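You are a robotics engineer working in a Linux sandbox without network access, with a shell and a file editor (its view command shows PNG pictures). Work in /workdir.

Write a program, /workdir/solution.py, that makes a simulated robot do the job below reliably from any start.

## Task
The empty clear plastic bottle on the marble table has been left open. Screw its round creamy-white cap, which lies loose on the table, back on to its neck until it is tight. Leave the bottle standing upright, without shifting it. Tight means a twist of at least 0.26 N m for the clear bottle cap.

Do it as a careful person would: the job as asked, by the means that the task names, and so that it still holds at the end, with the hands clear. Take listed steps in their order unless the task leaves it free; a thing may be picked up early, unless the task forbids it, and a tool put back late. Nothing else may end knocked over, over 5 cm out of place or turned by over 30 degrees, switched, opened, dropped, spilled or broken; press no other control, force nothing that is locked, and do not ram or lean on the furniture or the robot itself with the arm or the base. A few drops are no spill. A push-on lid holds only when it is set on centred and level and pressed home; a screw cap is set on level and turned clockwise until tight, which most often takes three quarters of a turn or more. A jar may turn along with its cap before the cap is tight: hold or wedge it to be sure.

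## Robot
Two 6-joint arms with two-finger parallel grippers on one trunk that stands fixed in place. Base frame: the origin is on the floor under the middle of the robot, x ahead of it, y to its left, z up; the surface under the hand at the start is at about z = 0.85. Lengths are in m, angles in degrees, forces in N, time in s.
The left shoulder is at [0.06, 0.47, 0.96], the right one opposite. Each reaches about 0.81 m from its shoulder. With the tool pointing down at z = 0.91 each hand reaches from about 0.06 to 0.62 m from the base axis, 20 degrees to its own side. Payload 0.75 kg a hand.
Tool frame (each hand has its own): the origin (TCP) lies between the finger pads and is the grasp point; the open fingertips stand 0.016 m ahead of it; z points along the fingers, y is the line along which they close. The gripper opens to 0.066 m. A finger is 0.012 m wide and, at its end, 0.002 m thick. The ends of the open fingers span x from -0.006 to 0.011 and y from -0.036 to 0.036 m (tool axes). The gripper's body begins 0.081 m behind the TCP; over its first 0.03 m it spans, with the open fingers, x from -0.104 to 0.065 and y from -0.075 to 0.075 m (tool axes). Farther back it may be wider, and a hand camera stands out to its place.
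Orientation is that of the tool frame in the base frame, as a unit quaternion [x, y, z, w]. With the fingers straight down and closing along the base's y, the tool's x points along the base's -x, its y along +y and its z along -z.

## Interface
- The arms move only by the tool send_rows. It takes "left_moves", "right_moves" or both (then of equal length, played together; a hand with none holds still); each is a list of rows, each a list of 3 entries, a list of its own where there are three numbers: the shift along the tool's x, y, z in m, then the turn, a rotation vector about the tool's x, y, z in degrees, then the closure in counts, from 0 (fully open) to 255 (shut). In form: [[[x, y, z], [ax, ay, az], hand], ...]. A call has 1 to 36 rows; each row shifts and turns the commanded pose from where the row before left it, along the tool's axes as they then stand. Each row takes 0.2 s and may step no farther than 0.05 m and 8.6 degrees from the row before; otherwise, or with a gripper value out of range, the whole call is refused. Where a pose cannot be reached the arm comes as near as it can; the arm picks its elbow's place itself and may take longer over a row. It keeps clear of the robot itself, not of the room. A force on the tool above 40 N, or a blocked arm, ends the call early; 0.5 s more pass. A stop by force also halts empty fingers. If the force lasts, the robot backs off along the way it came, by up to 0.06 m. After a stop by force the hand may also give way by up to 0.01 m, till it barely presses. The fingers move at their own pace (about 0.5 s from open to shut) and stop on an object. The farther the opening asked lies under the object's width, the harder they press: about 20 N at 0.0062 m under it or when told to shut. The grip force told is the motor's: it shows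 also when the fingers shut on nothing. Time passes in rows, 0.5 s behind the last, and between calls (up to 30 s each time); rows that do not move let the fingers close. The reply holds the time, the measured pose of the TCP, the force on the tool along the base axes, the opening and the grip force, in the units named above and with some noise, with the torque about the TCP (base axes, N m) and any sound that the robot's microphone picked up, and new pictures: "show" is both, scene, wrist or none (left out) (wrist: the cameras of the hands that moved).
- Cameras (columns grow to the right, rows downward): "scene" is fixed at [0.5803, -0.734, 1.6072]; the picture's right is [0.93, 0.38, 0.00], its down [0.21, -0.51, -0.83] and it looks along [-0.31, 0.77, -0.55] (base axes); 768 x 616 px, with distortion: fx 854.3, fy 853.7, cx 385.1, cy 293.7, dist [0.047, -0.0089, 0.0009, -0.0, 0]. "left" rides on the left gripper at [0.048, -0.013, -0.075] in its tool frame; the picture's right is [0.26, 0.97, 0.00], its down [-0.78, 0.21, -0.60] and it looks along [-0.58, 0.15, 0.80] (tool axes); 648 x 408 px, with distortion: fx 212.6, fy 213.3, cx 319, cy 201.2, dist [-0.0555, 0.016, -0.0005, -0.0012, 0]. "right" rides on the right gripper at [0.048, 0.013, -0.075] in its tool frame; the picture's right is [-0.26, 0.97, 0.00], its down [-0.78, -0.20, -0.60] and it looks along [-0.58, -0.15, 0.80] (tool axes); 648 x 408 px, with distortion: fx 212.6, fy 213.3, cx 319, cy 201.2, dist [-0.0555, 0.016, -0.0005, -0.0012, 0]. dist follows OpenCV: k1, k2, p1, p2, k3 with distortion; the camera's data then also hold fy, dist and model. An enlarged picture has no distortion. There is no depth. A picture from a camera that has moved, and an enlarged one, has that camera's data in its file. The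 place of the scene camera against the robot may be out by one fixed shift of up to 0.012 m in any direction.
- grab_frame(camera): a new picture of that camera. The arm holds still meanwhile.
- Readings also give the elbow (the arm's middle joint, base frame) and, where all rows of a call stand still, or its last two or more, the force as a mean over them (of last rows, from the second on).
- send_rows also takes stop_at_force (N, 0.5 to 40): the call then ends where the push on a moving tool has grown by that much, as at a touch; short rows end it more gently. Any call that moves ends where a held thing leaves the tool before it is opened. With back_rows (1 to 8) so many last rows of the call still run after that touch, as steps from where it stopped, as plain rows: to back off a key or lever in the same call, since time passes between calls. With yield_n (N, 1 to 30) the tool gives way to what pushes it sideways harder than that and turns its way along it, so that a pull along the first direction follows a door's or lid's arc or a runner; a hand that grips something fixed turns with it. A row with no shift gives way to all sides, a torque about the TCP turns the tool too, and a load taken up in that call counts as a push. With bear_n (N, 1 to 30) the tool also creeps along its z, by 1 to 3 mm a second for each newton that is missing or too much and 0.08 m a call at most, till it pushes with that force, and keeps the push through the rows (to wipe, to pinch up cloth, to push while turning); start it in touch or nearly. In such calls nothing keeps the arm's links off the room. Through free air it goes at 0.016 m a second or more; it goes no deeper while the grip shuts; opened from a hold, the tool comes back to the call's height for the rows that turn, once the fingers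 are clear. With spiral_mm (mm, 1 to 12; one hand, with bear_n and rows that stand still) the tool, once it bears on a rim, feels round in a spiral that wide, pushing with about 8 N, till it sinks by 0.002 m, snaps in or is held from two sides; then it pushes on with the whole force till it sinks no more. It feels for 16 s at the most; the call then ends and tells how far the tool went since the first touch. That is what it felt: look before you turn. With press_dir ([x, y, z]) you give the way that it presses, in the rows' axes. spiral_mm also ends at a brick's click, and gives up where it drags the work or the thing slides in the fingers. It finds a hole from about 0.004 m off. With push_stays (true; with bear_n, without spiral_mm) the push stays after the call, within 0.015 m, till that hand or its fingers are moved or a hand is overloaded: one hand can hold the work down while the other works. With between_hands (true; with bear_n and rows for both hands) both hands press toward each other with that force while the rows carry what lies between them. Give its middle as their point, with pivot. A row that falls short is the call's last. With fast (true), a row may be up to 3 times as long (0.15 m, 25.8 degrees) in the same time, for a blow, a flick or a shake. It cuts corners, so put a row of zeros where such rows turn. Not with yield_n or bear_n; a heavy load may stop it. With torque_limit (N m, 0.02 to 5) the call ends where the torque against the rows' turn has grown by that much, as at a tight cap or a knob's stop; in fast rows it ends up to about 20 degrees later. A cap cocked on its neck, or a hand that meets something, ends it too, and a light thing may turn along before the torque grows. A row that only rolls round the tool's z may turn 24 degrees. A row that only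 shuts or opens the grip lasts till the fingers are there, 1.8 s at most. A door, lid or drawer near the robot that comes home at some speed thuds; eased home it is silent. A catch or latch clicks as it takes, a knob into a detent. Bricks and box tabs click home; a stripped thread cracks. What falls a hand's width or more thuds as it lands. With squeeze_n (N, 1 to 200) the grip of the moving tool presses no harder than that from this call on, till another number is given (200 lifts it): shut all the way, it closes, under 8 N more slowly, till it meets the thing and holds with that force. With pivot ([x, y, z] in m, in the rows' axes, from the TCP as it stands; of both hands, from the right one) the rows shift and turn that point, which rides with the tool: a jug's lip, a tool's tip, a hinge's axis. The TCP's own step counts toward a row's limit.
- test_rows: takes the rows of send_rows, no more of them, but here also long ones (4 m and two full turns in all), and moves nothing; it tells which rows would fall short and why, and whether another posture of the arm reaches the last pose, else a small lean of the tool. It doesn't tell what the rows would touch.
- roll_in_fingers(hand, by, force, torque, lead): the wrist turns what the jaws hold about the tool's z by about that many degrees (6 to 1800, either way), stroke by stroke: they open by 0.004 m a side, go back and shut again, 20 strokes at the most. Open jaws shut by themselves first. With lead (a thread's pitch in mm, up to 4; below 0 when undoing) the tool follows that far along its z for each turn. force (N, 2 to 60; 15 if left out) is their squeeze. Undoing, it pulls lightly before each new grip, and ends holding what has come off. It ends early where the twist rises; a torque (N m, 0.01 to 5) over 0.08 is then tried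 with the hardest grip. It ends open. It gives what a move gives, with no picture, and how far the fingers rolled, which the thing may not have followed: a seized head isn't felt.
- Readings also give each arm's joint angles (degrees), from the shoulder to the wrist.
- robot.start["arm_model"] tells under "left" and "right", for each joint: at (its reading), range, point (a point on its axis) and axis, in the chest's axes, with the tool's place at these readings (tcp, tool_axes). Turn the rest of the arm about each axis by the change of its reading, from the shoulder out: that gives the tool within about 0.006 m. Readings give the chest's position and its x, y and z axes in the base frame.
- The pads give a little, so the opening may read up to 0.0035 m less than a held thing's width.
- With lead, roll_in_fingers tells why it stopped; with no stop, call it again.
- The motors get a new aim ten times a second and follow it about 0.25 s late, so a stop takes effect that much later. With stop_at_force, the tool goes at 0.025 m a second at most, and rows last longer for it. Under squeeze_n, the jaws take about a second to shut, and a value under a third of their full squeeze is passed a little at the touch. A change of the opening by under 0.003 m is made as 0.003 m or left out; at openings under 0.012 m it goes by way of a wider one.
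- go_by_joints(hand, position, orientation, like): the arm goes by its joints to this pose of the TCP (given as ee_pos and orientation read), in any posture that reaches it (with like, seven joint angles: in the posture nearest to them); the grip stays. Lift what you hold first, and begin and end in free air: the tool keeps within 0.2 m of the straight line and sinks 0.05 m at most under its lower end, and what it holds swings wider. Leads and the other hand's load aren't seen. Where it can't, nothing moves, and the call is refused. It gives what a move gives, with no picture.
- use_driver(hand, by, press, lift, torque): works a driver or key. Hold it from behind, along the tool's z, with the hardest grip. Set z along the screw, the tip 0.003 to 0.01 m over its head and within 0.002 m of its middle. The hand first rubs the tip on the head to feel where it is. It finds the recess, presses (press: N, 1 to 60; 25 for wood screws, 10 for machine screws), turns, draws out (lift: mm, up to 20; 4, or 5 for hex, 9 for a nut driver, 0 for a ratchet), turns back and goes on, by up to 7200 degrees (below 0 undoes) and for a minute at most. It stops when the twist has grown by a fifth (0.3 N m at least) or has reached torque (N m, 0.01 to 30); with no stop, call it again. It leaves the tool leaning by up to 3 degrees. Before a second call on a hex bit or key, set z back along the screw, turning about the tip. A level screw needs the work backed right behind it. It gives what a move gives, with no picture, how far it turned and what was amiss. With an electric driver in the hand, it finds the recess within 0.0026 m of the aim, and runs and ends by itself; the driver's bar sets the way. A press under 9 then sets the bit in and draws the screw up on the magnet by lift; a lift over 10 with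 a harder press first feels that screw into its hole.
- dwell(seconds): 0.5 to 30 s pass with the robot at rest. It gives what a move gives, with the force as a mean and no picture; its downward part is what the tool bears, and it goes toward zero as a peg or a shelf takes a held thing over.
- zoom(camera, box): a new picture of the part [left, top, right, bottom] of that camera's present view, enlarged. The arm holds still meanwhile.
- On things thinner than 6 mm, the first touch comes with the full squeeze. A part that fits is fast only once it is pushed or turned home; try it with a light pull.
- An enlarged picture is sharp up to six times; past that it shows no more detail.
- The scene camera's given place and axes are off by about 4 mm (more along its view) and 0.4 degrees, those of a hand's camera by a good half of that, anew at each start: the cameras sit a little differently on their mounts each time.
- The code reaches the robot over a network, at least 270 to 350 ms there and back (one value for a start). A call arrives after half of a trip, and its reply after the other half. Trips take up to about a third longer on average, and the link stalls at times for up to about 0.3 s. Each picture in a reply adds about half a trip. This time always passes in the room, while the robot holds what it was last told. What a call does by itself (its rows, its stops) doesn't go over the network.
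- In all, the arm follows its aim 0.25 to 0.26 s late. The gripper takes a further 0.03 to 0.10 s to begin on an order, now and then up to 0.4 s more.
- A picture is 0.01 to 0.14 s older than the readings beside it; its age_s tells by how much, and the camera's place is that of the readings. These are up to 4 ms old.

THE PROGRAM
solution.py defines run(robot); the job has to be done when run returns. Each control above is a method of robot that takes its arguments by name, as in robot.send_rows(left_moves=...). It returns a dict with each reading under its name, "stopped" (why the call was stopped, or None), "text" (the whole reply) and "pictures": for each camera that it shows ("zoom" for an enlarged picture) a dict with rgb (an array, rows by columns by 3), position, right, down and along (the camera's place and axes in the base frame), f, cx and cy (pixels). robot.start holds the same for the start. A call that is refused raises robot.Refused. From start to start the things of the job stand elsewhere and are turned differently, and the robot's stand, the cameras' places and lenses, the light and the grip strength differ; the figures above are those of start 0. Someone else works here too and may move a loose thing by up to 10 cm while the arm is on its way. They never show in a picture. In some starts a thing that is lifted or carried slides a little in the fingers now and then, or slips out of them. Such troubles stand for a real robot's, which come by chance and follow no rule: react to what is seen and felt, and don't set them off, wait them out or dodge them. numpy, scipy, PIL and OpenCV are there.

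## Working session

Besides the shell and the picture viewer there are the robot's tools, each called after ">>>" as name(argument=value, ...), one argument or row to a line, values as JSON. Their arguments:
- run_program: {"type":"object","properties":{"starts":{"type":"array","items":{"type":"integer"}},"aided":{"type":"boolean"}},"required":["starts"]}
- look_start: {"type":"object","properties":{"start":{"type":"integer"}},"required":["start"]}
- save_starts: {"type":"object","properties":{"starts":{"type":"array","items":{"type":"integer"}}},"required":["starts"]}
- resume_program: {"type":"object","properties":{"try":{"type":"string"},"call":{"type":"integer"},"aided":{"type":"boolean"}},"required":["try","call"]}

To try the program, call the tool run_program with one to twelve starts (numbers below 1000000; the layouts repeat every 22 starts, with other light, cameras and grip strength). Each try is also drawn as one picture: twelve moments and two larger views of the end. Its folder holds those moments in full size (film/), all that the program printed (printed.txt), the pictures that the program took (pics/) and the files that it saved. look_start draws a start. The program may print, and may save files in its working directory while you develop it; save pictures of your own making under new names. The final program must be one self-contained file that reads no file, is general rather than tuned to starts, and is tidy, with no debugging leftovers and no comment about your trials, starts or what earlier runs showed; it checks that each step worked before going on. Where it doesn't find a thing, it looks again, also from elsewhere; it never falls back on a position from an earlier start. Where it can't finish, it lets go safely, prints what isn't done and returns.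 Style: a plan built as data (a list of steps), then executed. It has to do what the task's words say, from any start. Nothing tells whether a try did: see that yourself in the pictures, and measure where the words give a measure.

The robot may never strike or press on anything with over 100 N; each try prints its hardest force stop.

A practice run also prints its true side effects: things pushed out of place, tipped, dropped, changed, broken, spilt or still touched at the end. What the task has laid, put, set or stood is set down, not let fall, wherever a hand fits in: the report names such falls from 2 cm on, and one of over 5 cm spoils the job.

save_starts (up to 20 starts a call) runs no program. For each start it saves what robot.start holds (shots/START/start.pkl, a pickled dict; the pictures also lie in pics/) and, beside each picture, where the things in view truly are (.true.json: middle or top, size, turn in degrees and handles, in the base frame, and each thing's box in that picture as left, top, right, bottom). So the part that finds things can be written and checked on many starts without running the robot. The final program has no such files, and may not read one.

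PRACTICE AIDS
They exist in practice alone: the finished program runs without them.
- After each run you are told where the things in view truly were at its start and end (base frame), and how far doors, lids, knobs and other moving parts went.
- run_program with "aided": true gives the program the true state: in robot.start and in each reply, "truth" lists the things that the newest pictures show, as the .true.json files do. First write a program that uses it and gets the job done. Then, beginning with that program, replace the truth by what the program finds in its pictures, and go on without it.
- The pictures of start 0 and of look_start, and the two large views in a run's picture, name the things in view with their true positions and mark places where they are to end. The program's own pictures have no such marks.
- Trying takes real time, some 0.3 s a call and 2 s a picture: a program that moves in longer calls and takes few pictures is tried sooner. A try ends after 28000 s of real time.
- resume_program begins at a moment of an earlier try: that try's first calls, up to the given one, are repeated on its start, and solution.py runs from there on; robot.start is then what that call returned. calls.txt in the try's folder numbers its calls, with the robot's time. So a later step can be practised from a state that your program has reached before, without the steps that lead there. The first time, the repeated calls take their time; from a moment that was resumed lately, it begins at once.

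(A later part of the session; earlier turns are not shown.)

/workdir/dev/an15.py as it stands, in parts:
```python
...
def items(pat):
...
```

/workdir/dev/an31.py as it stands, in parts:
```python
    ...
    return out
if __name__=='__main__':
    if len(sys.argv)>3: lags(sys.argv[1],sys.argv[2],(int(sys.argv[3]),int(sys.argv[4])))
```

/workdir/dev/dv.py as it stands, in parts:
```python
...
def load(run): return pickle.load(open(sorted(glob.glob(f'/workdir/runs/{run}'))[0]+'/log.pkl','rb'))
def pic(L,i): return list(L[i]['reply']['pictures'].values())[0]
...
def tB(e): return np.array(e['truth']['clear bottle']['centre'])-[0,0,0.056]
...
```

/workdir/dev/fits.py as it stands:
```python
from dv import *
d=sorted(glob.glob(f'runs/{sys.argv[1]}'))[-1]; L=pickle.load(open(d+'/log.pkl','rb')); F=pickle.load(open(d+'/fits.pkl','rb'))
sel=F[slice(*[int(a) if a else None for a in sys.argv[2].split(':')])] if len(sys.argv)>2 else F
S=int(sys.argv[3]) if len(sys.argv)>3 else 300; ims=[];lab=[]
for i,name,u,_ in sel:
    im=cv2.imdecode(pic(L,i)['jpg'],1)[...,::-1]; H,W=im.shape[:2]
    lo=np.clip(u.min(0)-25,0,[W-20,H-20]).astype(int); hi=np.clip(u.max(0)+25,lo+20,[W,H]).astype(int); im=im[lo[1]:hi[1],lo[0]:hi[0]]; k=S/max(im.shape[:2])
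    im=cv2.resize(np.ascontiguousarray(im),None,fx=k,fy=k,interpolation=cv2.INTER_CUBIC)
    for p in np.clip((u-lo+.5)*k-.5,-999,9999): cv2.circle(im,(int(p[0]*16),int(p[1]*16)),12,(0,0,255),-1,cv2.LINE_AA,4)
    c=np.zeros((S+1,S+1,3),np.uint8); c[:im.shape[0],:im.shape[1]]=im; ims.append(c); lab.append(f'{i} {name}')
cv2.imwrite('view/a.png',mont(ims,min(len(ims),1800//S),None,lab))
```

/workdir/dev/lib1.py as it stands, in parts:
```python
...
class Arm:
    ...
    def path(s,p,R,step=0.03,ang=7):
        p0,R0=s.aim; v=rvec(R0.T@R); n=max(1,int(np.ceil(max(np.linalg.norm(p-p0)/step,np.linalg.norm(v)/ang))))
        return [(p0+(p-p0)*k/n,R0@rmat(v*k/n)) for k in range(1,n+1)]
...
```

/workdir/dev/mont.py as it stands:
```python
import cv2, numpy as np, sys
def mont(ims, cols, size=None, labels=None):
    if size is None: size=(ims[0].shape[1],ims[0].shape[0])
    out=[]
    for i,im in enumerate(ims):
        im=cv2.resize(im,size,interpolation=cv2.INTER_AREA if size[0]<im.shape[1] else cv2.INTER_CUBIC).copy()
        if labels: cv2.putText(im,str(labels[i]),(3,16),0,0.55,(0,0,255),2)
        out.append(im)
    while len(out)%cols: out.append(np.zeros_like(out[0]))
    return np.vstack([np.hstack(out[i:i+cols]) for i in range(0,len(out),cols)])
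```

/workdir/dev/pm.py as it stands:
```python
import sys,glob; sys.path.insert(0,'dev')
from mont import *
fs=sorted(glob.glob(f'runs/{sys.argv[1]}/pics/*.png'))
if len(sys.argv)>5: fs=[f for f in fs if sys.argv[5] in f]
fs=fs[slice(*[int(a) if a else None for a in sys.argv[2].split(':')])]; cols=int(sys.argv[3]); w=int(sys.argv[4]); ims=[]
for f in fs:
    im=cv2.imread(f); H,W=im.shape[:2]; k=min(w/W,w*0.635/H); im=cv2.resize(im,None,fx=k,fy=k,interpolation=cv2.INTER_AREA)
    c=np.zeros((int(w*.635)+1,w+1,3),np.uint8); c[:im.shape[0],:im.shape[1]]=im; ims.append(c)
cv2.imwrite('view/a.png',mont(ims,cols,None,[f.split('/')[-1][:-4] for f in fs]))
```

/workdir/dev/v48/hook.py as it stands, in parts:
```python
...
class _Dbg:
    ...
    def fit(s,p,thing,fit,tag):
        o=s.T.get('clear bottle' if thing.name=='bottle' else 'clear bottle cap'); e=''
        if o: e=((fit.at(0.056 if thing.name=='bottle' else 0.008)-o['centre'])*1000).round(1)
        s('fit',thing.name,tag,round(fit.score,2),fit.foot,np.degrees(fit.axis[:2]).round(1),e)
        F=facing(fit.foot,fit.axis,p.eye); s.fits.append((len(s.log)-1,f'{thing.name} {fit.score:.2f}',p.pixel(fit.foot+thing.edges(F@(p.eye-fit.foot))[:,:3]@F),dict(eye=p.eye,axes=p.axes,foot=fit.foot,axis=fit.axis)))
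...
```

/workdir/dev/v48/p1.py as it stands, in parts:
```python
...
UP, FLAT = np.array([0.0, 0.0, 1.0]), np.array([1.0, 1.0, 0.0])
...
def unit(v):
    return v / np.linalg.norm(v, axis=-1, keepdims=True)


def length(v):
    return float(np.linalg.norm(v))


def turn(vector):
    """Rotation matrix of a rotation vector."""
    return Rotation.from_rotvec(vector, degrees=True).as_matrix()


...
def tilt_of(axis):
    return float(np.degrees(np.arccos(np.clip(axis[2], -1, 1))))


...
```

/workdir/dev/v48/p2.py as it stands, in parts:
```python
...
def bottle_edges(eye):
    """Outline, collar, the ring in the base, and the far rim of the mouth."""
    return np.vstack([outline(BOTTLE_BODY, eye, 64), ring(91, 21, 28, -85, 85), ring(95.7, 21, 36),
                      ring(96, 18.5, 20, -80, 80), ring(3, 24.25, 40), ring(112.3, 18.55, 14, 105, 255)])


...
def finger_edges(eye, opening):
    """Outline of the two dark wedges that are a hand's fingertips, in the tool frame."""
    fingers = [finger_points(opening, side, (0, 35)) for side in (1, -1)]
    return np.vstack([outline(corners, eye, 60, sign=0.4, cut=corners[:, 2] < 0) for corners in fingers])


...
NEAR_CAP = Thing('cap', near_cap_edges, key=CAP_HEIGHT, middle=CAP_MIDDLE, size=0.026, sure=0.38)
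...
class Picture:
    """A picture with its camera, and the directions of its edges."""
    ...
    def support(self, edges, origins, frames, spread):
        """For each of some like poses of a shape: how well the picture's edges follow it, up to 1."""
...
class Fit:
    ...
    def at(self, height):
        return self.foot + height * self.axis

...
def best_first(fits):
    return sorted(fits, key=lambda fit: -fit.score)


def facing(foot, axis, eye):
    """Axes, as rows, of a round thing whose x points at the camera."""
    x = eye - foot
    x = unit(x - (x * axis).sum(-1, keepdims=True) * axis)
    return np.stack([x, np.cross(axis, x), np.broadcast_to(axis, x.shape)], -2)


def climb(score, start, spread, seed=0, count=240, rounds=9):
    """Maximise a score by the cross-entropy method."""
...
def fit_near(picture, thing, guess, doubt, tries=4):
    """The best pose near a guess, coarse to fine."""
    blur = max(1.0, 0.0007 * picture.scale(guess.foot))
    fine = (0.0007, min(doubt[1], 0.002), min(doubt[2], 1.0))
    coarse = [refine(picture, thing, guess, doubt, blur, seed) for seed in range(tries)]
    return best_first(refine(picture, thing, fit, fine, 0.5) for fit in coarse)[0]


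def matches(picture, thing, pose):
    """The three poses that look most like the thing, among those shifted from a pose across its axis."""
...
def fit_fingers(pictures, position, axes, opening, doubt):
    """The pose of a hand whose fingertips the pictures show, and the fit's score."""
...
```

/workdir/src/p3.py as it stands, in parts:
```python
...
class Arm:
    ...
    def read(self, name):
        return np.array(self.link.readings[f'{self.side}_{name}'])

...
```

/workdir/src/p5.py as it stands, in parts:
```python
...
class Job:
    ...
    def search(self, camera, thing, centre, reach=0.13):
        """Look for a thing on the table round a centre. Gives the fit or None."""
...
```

View /workdir/view/a.png

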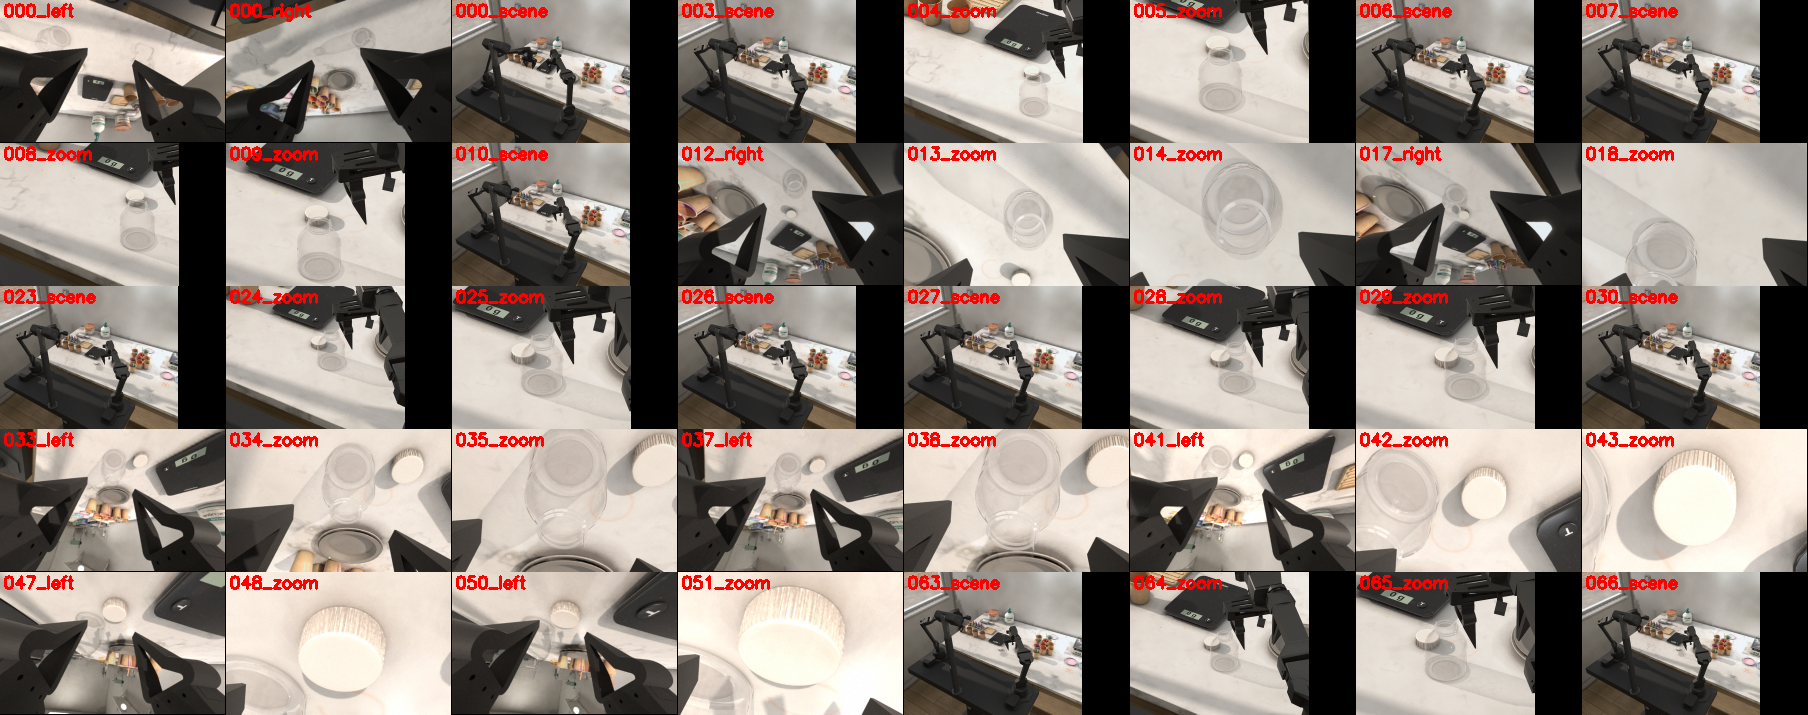

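```bash
cd /workdir && cat > dev/an34.py <<'E'
import pickle,glob,sys,numpy as np
for d in sorted(sum([glob.glob(f'runs/{a}*') for a in sys.argv[1:]],[])):
    L=pickle.load(open(d+'/log.pkl','rb')); side=None
    for i,e in enumerate(L[:-3]):
        if e['kw'].get('squeeze_n')==5: side='left' if 'left_moves' in e['kw'] else 'right'
        if side and e['reply'].get('stopped'):
            print(d[5:],i,'holder',side,e['reply']['stopped'][:90],[(L[k]['state'][side+'_contact_force'][2],L[k]['state'][side+'_width']) for k in (i-1,i,i+2)])
E
python dev/an34.py 055 056 057 059 060 | cut -c1-230
```

```text
056_start6 224 holder right stopped in row 3 (right hand): the force on the tool passed its limit at 40 N (the reading [(10.8, 0.052), (0.6, 0.0513), (0.6, 0.0513)]
060_start130 188 holder right stopped in row 1 (left hand): the held thing left the tool; the commanded pose is now the  [(15.4, 0.0549), (0.2, 0.0545), (-0.2, 0.0545)]
060_start130 197 holder right stopped in row 4 (left hand): the held thing left the tool; the commanded pose is now the  [(1.1, 0.0541), (0.8, 0.0528), (-1.5, 0.0515)]
```

```bash
cd /workdir && cat > solution.py <<'E'
def run(robot):
    def go(tag,**k):
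        r=robot.send_rows(**k); print(tag,r['stopped'] and r['stopped'][:80],r['left_ee_pos'],r['left_contact_force'],r['right_ee_pos'],r['right_contact_force'],r['right_joint angles'],r['right_width'])
    z=[[0,0,0],[0,0,0],255]
    go('still',left_moves=[z]*6)
    go('bear up',left_moves=[z]*2,bear_n=4,press_dir=[0,0,-1])
    go('bear up',left_moves=[z]*4,bear_n=4,press_dir=[0,0,-1])
    go('bear down',left_moves=[z]*12,bear_n=4)
E
```

```text
(no output)
```

>>> resume_program(
  try="056_start6",
  call=222,
  aided=true,
)

```text
start 6: the program ran to its end; ended at 301 s after 4 calls; force stops 0; side effects: clear bottle is still touched; clear bottle/cap is still touched; picture: runs/061_start6/film.png
truly, at the start (base frame, m): clear bottle middle [0.372, 0.06, 0.906], turned -43.0 degrees; clear bottle cap middle [0.52, 0.01, 0.858], turned -90.0 degrees; scale tare button middle [0.594, 0.065, 0.869], slid to -0.0 (shut 0.0, open 0.002); clean paper cup middle [0.6, 0.3, 0.892], turned -80.0 degrees; clean paper cup middle [0.59, 0.395, 0.892], turned -125.0 degrees; scale middle [0.68, 0.12, 0.859], turned -90.0 degrees; steel plate middle [0.633, -0.203, 0.864], turned -90.0 degrees; steel plate middle [0.633, -0.202, 0.86], turned -90.0 degrees
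truly, at the end (base frame, m): clear bottle middle [0.453, 0.09, 0.906], turned -45.0 degrees; clear bottle cap middle [0.454, 0.09, 0.96], turned -71.0 degrees; scale tare button middle [0.594, 0.065, 0.869], slid to -0.0 (shut 0.0, open 0.002); scale middle [0.68, 0.12, 0.859], turned -90.0 degrees; clean paper cup middle [0.6, 0.3, 0.892], turned -80.0 degrees; clean paper cup middle [0.59, 0.395, 0.892], turned -125.0 degrees; steel plate middle [0.633, -0.203, 0.864], turned -90.0 degrees; steel plate middle [0.633, -0.202, 0.86], turned -90.0 degrees; clean stirring stick middle [0.725, 0.32, 0.855], turned -88.0 degrees; clean stirring stick middle [0.743, 0.317, 0.855], turned -90.0 degrees; clean stirring stick middle [0.761, 0.322, 0.855], turned -92.0 degrees; stick tray middle [0.77, 0.32, 0.856], turned -90.0 degrees; clean stirring stick middle [0.779, 0.321, 0.855], turned -89.0 degrees; clean stirring stick middle [0.797, 0.317, 0.855], turned -88.0 degrees; clean paper cup middle [0.6, 0.49, 0.892], turned -40.0 degrees; clean stirring stick middle [0.815, 0.321, 0.855], turned -91.0 degrees
truly, parts that move: scale tare button slides from 0 (shut) to 2 (open) mm: -0 at the start, -0 to -0 on the way, -0 at the end
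still None [0.4547, 0.0934, 0.9701] [-0.4, 0.4, 3.9] [0.4522, 0.0901, 0.9362] [-0.1, -0.5, 9.3] [54.8, 45.0, 0.0, 85.0, -1.1, -39.5, 3.6] 0.052
bear up None [0.4542, 0.0938, 0.9698] [-6.7, 6.8, -4.3] [0.4519, 0.0904, 0.9362] [-0.9, -0.9, 10.3] [54.8, 45.0, 0.0, 85.0, -1.1, -39.5, 3.4] 0.052
bear up None [0.4521, 0.096, 0.9712] [-3.8, 4.5, -8.0] [0.451, 0.0912, 0.9364] [-1.1, 0.1, 10.9] [54.9, 44.9, 0.0, 85.0, -1.2, -39.5, 3.1] 0.0517
bear down None [0.456, 0.0925, 0.9682] [4.0, -2.6, 8.3] [0.4533, 0.0894, 0.9364] [0.0, -1.2, 10.3] [54.7, 44.9, 0.0, 85.0, -1.1, -39.5, 3.4] 0.0513
```

```bash
cd /workdir && cat > dev/an35.py <<'E'
import glob,re,numpy as np
rows=[]
for f in sorted(glob.glob('runs/0[2-6]*/log.txt')):
    for l in open(f):
        m=re.match(r'\[(\d+)\] fit (bottle|cap) (\w+) ([\d.]+) \[(.*?)\] \[(.*?)\] \[(.*?)\]',l)
        if m:
            e=np.array(m[7].split(),float); rows.append((f[5:-8],int(m[1]),m[2],m[3],float(m[4]),np.linalg.norm(e[:2])))
for thing,tags in (('bottle',['scene']),('bottle',['left','right']),('bottle',['view']),('cap',['scene']),('cap',['left','right'])):
    R=[r for r in rows if r[2]==thing and r[3] in tags]
    t=np.array([r[4] for r in R if r[5]<25]); print(thing,tags,'true',len(t),np.percentile(t,[0,1,5,25,50,100]).round(2),[r[:2]+(r[4],) for r in sorted(R,key=lambda r:r[4]) if r[5]<25][:4])
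    F=sorted([r for r in R if r[5]>=25],key=lambda r:-r[4]); print('   false',len(F),[(r[0],r[1],r[4],round(r[5])) for r in F[:8]])
E
python dev/an35.py
```

```text
bottle ['scene'] true 213 [0.34 0.35 0.49 0.61 0.65 0.88] [('032_start15', 5, 0.34), ('033_start15', 5, 0.34), ('057_start118', 5, 0.34), ('029_start20', 25, 0.41)]
   false 59 [('059_start127', 64, 0.41, 208), ('059_start127', 82, 0.4, 208), ('059_start127', 46, 0.39, 208), ('059_start127', 28, 0.38, 208), ('059_start127', 7, 0.37, 209), ('029_start15', 6, 0.36, 27), ('032_start15', 6, 0.36, 26), ('033_start15', 6, 0.36, 27)]
bottle ['left', 'right'] true 104 [0.29 0.37 0.48 0.59 0.65 0.79] [('035_start2', 22, 0.29), ('047_start20', 54, 0.37), ('036_start5', 14, 0.44), ('036_start5', 254, 0.46)]
   false 5 [('059_start127', 37, 0.39, 263), ('059_start127', 91, 0.39, 257), ('059_start127', 55, 0.38, 248), ('059_start127', 73, 0.38, 253), ('059_start127', 19, 0.35, 235)]
bottle ['view'] true 848 [0.11 0.32 0.39 0.53 0.58 0.79] [('029_start20', 105, 0.11), ('022_start2', 81, 0.23), ('022_start4', 87, 0.24), ('055_start6', 20, 0.26)]
   false 26 [('059_start127', 22, 0.34, 254), ('059_start127', 58, 0.34, 242), ('059_start127', 76, 0.33, 240), ('057_start120', 30, 0.32, 40), ('059_start127', 94, 0.32, 242), ('057_start118', 36, 0.29, 32), ('059_start127', 40, 0.29, 249), ('059_start121', 17, 0.26, 44)]
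cap ['scene'] true 217 [0.41 0.42 0.5  0.73 0.81 0.93] [('036_start5', 58, 0.41), ('036_start5', 140, 0.41), ('036_start5', 136, 0.42), ('036_start5', 218, 0.42)]
   false 84 [('035_start2', 9, 0.61, 298), ('048_start3', 52, 0.53, 86), ('055_start3', 52, 0.53, 85), ('047_start3', 71, 0.52, 83), ('047_start3', 9, 0.5, 132), ('055_start3', 9, 0.5, 132), ('048_start3', 9, 0.48, 132), ('052_start3', 9, 0.48, 132)]
cap ['left', 'right'] true 1192 [0.   0.47 0.59 0.66 0.7  0.95] [('048_start3', 287, 0.0), ('048_start3', 292, 0.0), ('039_start12', 93, 0.33), ('036_start5', 84, 0.35)]
   false 85 [('029_start14', 61, 0.82, 29), ('057_start117', 32, 0.8, 26), ('036_start5', 159, 0.74, 30), ('036_start5', 249, 0.71, 34), ('036_start5', 168, 0.69, 33), ('036_start5', 197, 0.56, 370), ('036_start5', 100, 0.55, 348), ('036_start5', 157, 0.55, 122)]
```

```bash
cd /workdir && cat src/p1.py src/p2.py > dev/lib2.py && cat > dev/an36.py <<'E'
import sys; sys.path.insert(0,'dev')
from dv import *
from lib2 import *
out=[]
for d in sorted(glob.glob('runs/0[3-6]*')):
    try: L=pickle.load(open(d+'/log.pkl','rb')); F=pickle.load(open(d+'/fits.pkl','rb'))
    except: continue
    tags={}
    for l in open(d+'/log.txt'):
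        w=l.split()
        if len(w)>3 and w[1]=='fit' and w[2]=='bottle': tags.setdefault('l',[]).append(w[3])
    Fb=[f for f in F if f[1].startswith('bottle')]
    for f,tag in zip(Fb,tags.get('l',[])):
        i,name,u,g=f
        if tag in('neck','view') or not L[i]['truth'].get('clear bottle'): continue
        data=dict(pic(L,i)); data['rgb']=cv2.imdecode(data['jpg'],1)
        p=Picture(data,g['eye'],g['axes']); fr=facing(g['foot'],g['axis'],p.eye); E=bottle_edges(fr@(p.eye-g['foot']))
        parts=[float(p.support(e,g['foot'][None],fr,0.5)[0]) for e in (E,E[:64],E[64:148],E[148:188])]
        err=np.linalg.norm((g['foot']-tB(L[i]))[:2])*1000
        out.append((d[5:],i,tag,err,*parts))
pickle.dump(out,open('dev/an36.pkl','wb'))
for sc in (True,False):
    T=[o for o in out if (o[2]=='scene')==sc and o[3]<25]; Fa=[o for o in out if (o[2]=='scene')==sc and o[3]>=25 and o[4]>0.28]
    print('scene' if sc else 'hand',len(T),np.percentile([o[4:] for o in T],[0,2,10,50],axis=0).T.round(2).tolist())
    for o in sorted(T,key=lambda o:o[5])[:5]: print('  T',o[:3],np.round(o[3:],2))
    for o in sorted(Fa,key=lambda o:-o[5])[:9]: print('  F',o[:3],np.round(o[3:],2))
E
time python dev/an36.py
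```

```text
scene 153 [[0.33, 0.42, 0.5, 0.66], [0.4, 0.41, 0.49, 0.75], [0.13, 0.32, 0.53, 0.68], [0.32, 0.35, 0.45, 0.58]]
  T ('047_start21', 65, 'scene') [12.5   0.5   0.4   0.54  0.65]
  T ('047_start21', 426, 'scene') [12.22  0.51  0.41  0.54  0.68]
  T ('047_start21', 372, 'scene') [12.21  0.51  0.41  0.54  0.69]
  T ('056_start21', 66, 'scene') [12.15  0.51  0.41  0.56  0.66]
  T ('047_start21', 354, 'scene') [12.32  0.5   0.42  0.53  0.69]
  F ('033_start15', 6, 'scene') [26.74  0.36  0.59  0.19  0.43]
  F ('032_start15', 6, 'scene') [26.16  0.35  0.59  0.18  0.44]
  F ('059_start127', 64, 'scene') [208.42   0.4    0.11   0.73   0.15]
  F ('059_start127', 82, 'scene') [209.36   0.37   0.11   0.64   0.08]
  F ('059_start127', 28, 'scene') [208.73   0.36   0.1    0.7    0.05]
  F ('059_start127', 7, 'scene') [210.22   0.36   0.09   0.63   0.02]
  F ('059_start127', 46, 'scene') [209.51   0.36   0.09   0.63   0.05]
hand 102 [[0.28, 0.43, 0.53, 0.65], [0.29, 0.36, 0.52, 0.71], [0.31, 0.47, 0.56, 0.64], [0.06, 0.14, 0.44, 0.58]]
  T ('035_start2', 22, 'left') [15.6   0.28  0.29  0.31  0.06]
  T ('036_start5', 14, 'left') [6.72 0.43 0.35 0.64 0.11]
  T ('047_start20', 54, 'left') [5.65 0.37 0.36 0.47 0.14]
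  T ('036_start5', 254, 'left') [7.19 0.45 0.36 0.66 0.14]
  T ('047_start20', 14, 'left') [4.12 0.48 0.41 0.63 0.29]
  F ('057_start118', 21, 'right') [25.58  0.6   0.58  0.68  0.64]
  F ('059_start128', 38, 'right') [28.54  0.62  0.58  0.65  0.6 ]
  F ('059_start127', 37, 'right') [271.33   0.39   0.07   0.54   0.71]
  F ('059_start127', 73, 'right') [257.89   0.38   0.05   0.51   0.71]
  F ('059_start127', 91, 'right') [263.02   0.38   0.01   0.54   0.73]
  F ('059_start127', 19, 'right') [228.7    0.35  -0.     0.53   0.63]
  F ('059_start127', 55, 'right') [248.81   0.37  -0.     0.51   0.77]
real	0m8.067s
user	0m7.501s
sys	0m0.640s
```

```bash
cd /workdir && cat > dev/an37.py <<'E'
import sys,re; sys.path.insert(0,'dev')
from dv import *
from lib2 import *
cases=[]
for d in sorted(glob.glob('runs/05[5-9]*')+glob.glob('runs/060*')):
    try: L=pickle.load(open(d+'/log.pkl','rb')); F=pickle.load(open(d+'/fits.pkl','rb'))
    except: continue
    m=re.search(r'\[(\d+)\] == screw',open(d+'/log.txt').read())
    if not m: continue
    f=[f for f in F if f[0]>int(m[1]) and f[1].startswith('cap')][0]
    data=dict(pic(L,f[0])); data['rgb']=cv2.imdecode(data['jpg'],1); cases.append((Picture(data,f[3]['eye'],f[3]['axes']),Fit(f[3]['foot'],f[3]['axis'])))
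print(len(cases)); rng=np.random.default_rng(0)
for off in (0.004,0.009,0.014):
    res={}
    for p,t in cases:
        g=Fit(t.foot+off*unit(rng.standard_normal(3)*[1,1,.6]),UP)
        for name,fn in dict(n2=lambda:fit_near(p,NEAR_CAP,g,(.002,.002,2.),6),w5=lambda:fit_near(p,NEAR_CAP,g,(.005,.005,2.),6),w8=lambda:fit_near(p,NEAR_CAP,g,(.008,.006,2.),6),
              m=lambda:best_first(fit_near(p,NEAR_CAP,q,(.002,.005,2.),2) for q in [g,*matches(p,NEAR_CAP,g)])[0]).items():
            f=fn(); ok=length(f.at(.008)-t.at(.008))<.0015; res.setdefault(name,[]).append((ok,f.score,tilt_of(f.axis)))
    print(off,{k:(sum(o[0] for o in v),[(round(o[1],2),round(o[2])) for o in v if not o[0] and o[1]>.38]) for k,v in res.items()})
E
time python dev/an37.py
```

```text
18
0.004 {'n2': (18, []), 'w5': (18, []), 'w8': (18, []), 'm': (18, [])}
0.009 {'n2': (16, [(0.56, 14)]), 'w5': (18, []), 'w8': (17, []), 'm': (18, [])}
0.014 {'n2': (6, [(0.44, 1), (0.48, 11), (0.41, 6), (0.48, 6)]), 'w5': (18, []), 'w8': (17, []), 'm': (17, [])}
real	0m30.796s
user	0m30.496s
sys	0m0.564s
```

```bash
cd /workdir && grep -h " fingers " runs/0[3-6]*/log.txt | grep -v FAILED | sed 's/[][]/ /g' | awk '{print $3,$4,$5,$6,$7,$8,$9}' > /tmp/f.txt; python - <<'E'
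import numpy as np
a=np.loadtxt('/tmp/f.txt'); print(len(a)); print(np.percentile(a,[0,2,10,50,90,98,100],axis=0).round(2))
E
```

```text
74
[[  0.38 -22.   -24.1   -3.3   -3.1   -3.5   -6.5 ]
 [  0.41 -21.44 -21.99  -3.1   -2.56  -2.11  -4.93]
 [  0.5  -13.7  -12.93  -2.1   -1.28  -1.2   -3.37]
 [  0.64   0.2    1.7    2.15  -0.1    1.2    0.65]
 [  0.73   7.25  22.77   6.89   6.72   3.97   3.04]
 [  0.75  10.06  24.37  11.12   8.67   4.68   4.41]
 [  0.75  11.    24.7   11.4    8.9    5.8    5.2 ]]
```

```bash
cd /workdir && cat > dev/an38.py <<'E'
import sys,re; sys.path.insert(0,'dev')
from dv import *
from lib2 import *
cases=[]
for d in sorted(glob.glob('runs/05[6-9]*')+glob.glob('runs/060*')):
    try: L=pickle.load(open(d+'/log.pkl','rb')); F=pickle.load(open(d+'/fits.pkl','rb'))
    except: continue
    fs=[f for f in F if f[1].startswith('fingers')][:2]
    if not fs: continue
    ps=[]
    for f in fs:
        data=dict(pic(L,f[0])); data['rgb']=cv2.imdecode(data['jpg'],1); ps.append(Picture(data,f[3]['eye'],f[3]['axes'],0.4))
    cases.append((d[5:],ps,f[3]['p'],f[3]['R'],f[3]['w']))
def new(pictures, position, axes, opening, doubt, count=500, seeds=8, rot=3, b=14):
    shapes = [finger_edges(axes.T @ (picture.eye - position), opening) for picture in pictures]
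    def scorer(blur):
        def score(x):
            frames = np.swapaxes(turn(x[:, 3:]) @ axes, 1, 2)
            values = [p.support(s, position + x[:, :3], frames, blur) for p, s in zip(pictures, shapes)]
            return np.mean(values, 0) - 2e-4 * (x[:, 3:] ** 2).sum(1)*(1 if blur<5 else .25)
        return score
    cells=np.arange(-3,3.01,.25)*doubt
    grid=np.c_[np.stack(np.meshgrid(cells,cells,cells),-1).reshape(-1,3),np.zeros((len(cells)**3,3))]
    values=scorer(b)(grid); fits=[]
    for seed in range(seeds):
        x=grid[np.argmax(values)]; values[np.linalg.norm(grid-x,axis=1)<.7*doubt]=-1
        x, _ = climb(scorer(10), x, [doubt/4] * 3 + [rot] * 3, seed)
        x, _ = climb(scorer(3), x, [0.001] * 3 + [1.5] * 3, seed)
        fits.append(climb(scorer(1), x, [0.0004] * 3 + [0.7] * 3, seed))
    x, score = max(fits, key=lambda fit: fit[1])
    return position + x[:3], turn(x[3:]) @ axes, score
if __name__=='__main__':
  print(len(cases)); rng=np.random.default_rng(0)
  for off,rot in ((0.02,5),(0.032,9)):
    res={}
    for n,ps,p,R,w in cases:
      for rep in range(2):
        q=p+off*unit(rng.standard_normal(3)); A=turn(rot*unit(rng.standard_normal(3)))@R
        for name,fn in dict(old=lambda:fit_fingers(ps,q,A,w,.01),new=lambda:new(ps,q,A,w,.012)).items():
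            t=time.time(); a,B,s=fn(); res.setdefault(name,[]).append((length(a-p)<.003,s,time.time()-t,n,length(a-p)))
    print(off,{k:(sum(o[0] for o in v),round(np.mean([o[2] for o in v]),1),[(o[3],round(o[1],2),round(o[4]*1000)) for o in v if not o[0]][:9]) for k,v in res.items()})
E
time python dev/an38.py
```

```text
14
0.02 {'old': (24, np.float64(0.7), [('057_start111', 0.43, 4), ('057_start111', 0.45, 3), ('057_start117', 0.3, 7), ('057_start117', 0.29, 5)]), 'new': (24, np.float64(0.7), [('057_start111', 0.43, 4), ('057_start111', 0.45, 3), ('057_start117', 0.25, 14), ('057_start117', 0.25, 12)])}
0.032 {'old': (22, np.float64(0.6), [('057_start111', 0.44, 4), ('057_start111', 0.45, 3), ('057_start117', 0.3, 5), ('057_start117', 0.2, 10), ('057_start120', 0.63, 3), ('060_start130', 0.5, 3)]), 'new': (23, np.float64(0.6), [('057_start111', 0.44, 3), ('057_start111', 0.45, 3), ('057_start117', 0.3, 6), ('057_start117', 0.23, 20), ('060_start130', 0.5, 3)])}
real	1m12.900s
user	1m20.591s
sys	0m3.337s
```

```bash
cd /workdir && python dev/pm.py 058_start122 -34:-14 5 360 zoom; grep -n "go_by" runs/058_start122/calls.txt | tr '\n' ' '; python dev/fits.py 057_start117 6:14 330; cp view/a.png view/b.png; python dev/pm.py 058_start122 -20: 5 360 zoom
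```

```text
24:24 33.9 s go_by_joints 52:52 77.5 s go_by_joints 144:144 223.0 s go_by_joints 161:161 252.6 s go_by_joints 183:183 282.5 s go_by_joints 209:209 324.3 s go_by_joints 304:304 474.5 s go_by_joints 321:321 504.8 s go_by_joints 343:343 534.1 s go_by_joints 360:360 563.8 s go_by_joints 382:382 593.3 s go_by_joints 399:399 622.8 s go_by_joints 421:421 652.7 s go_by_joints 438:438 682.7 s go_by_joints 
```

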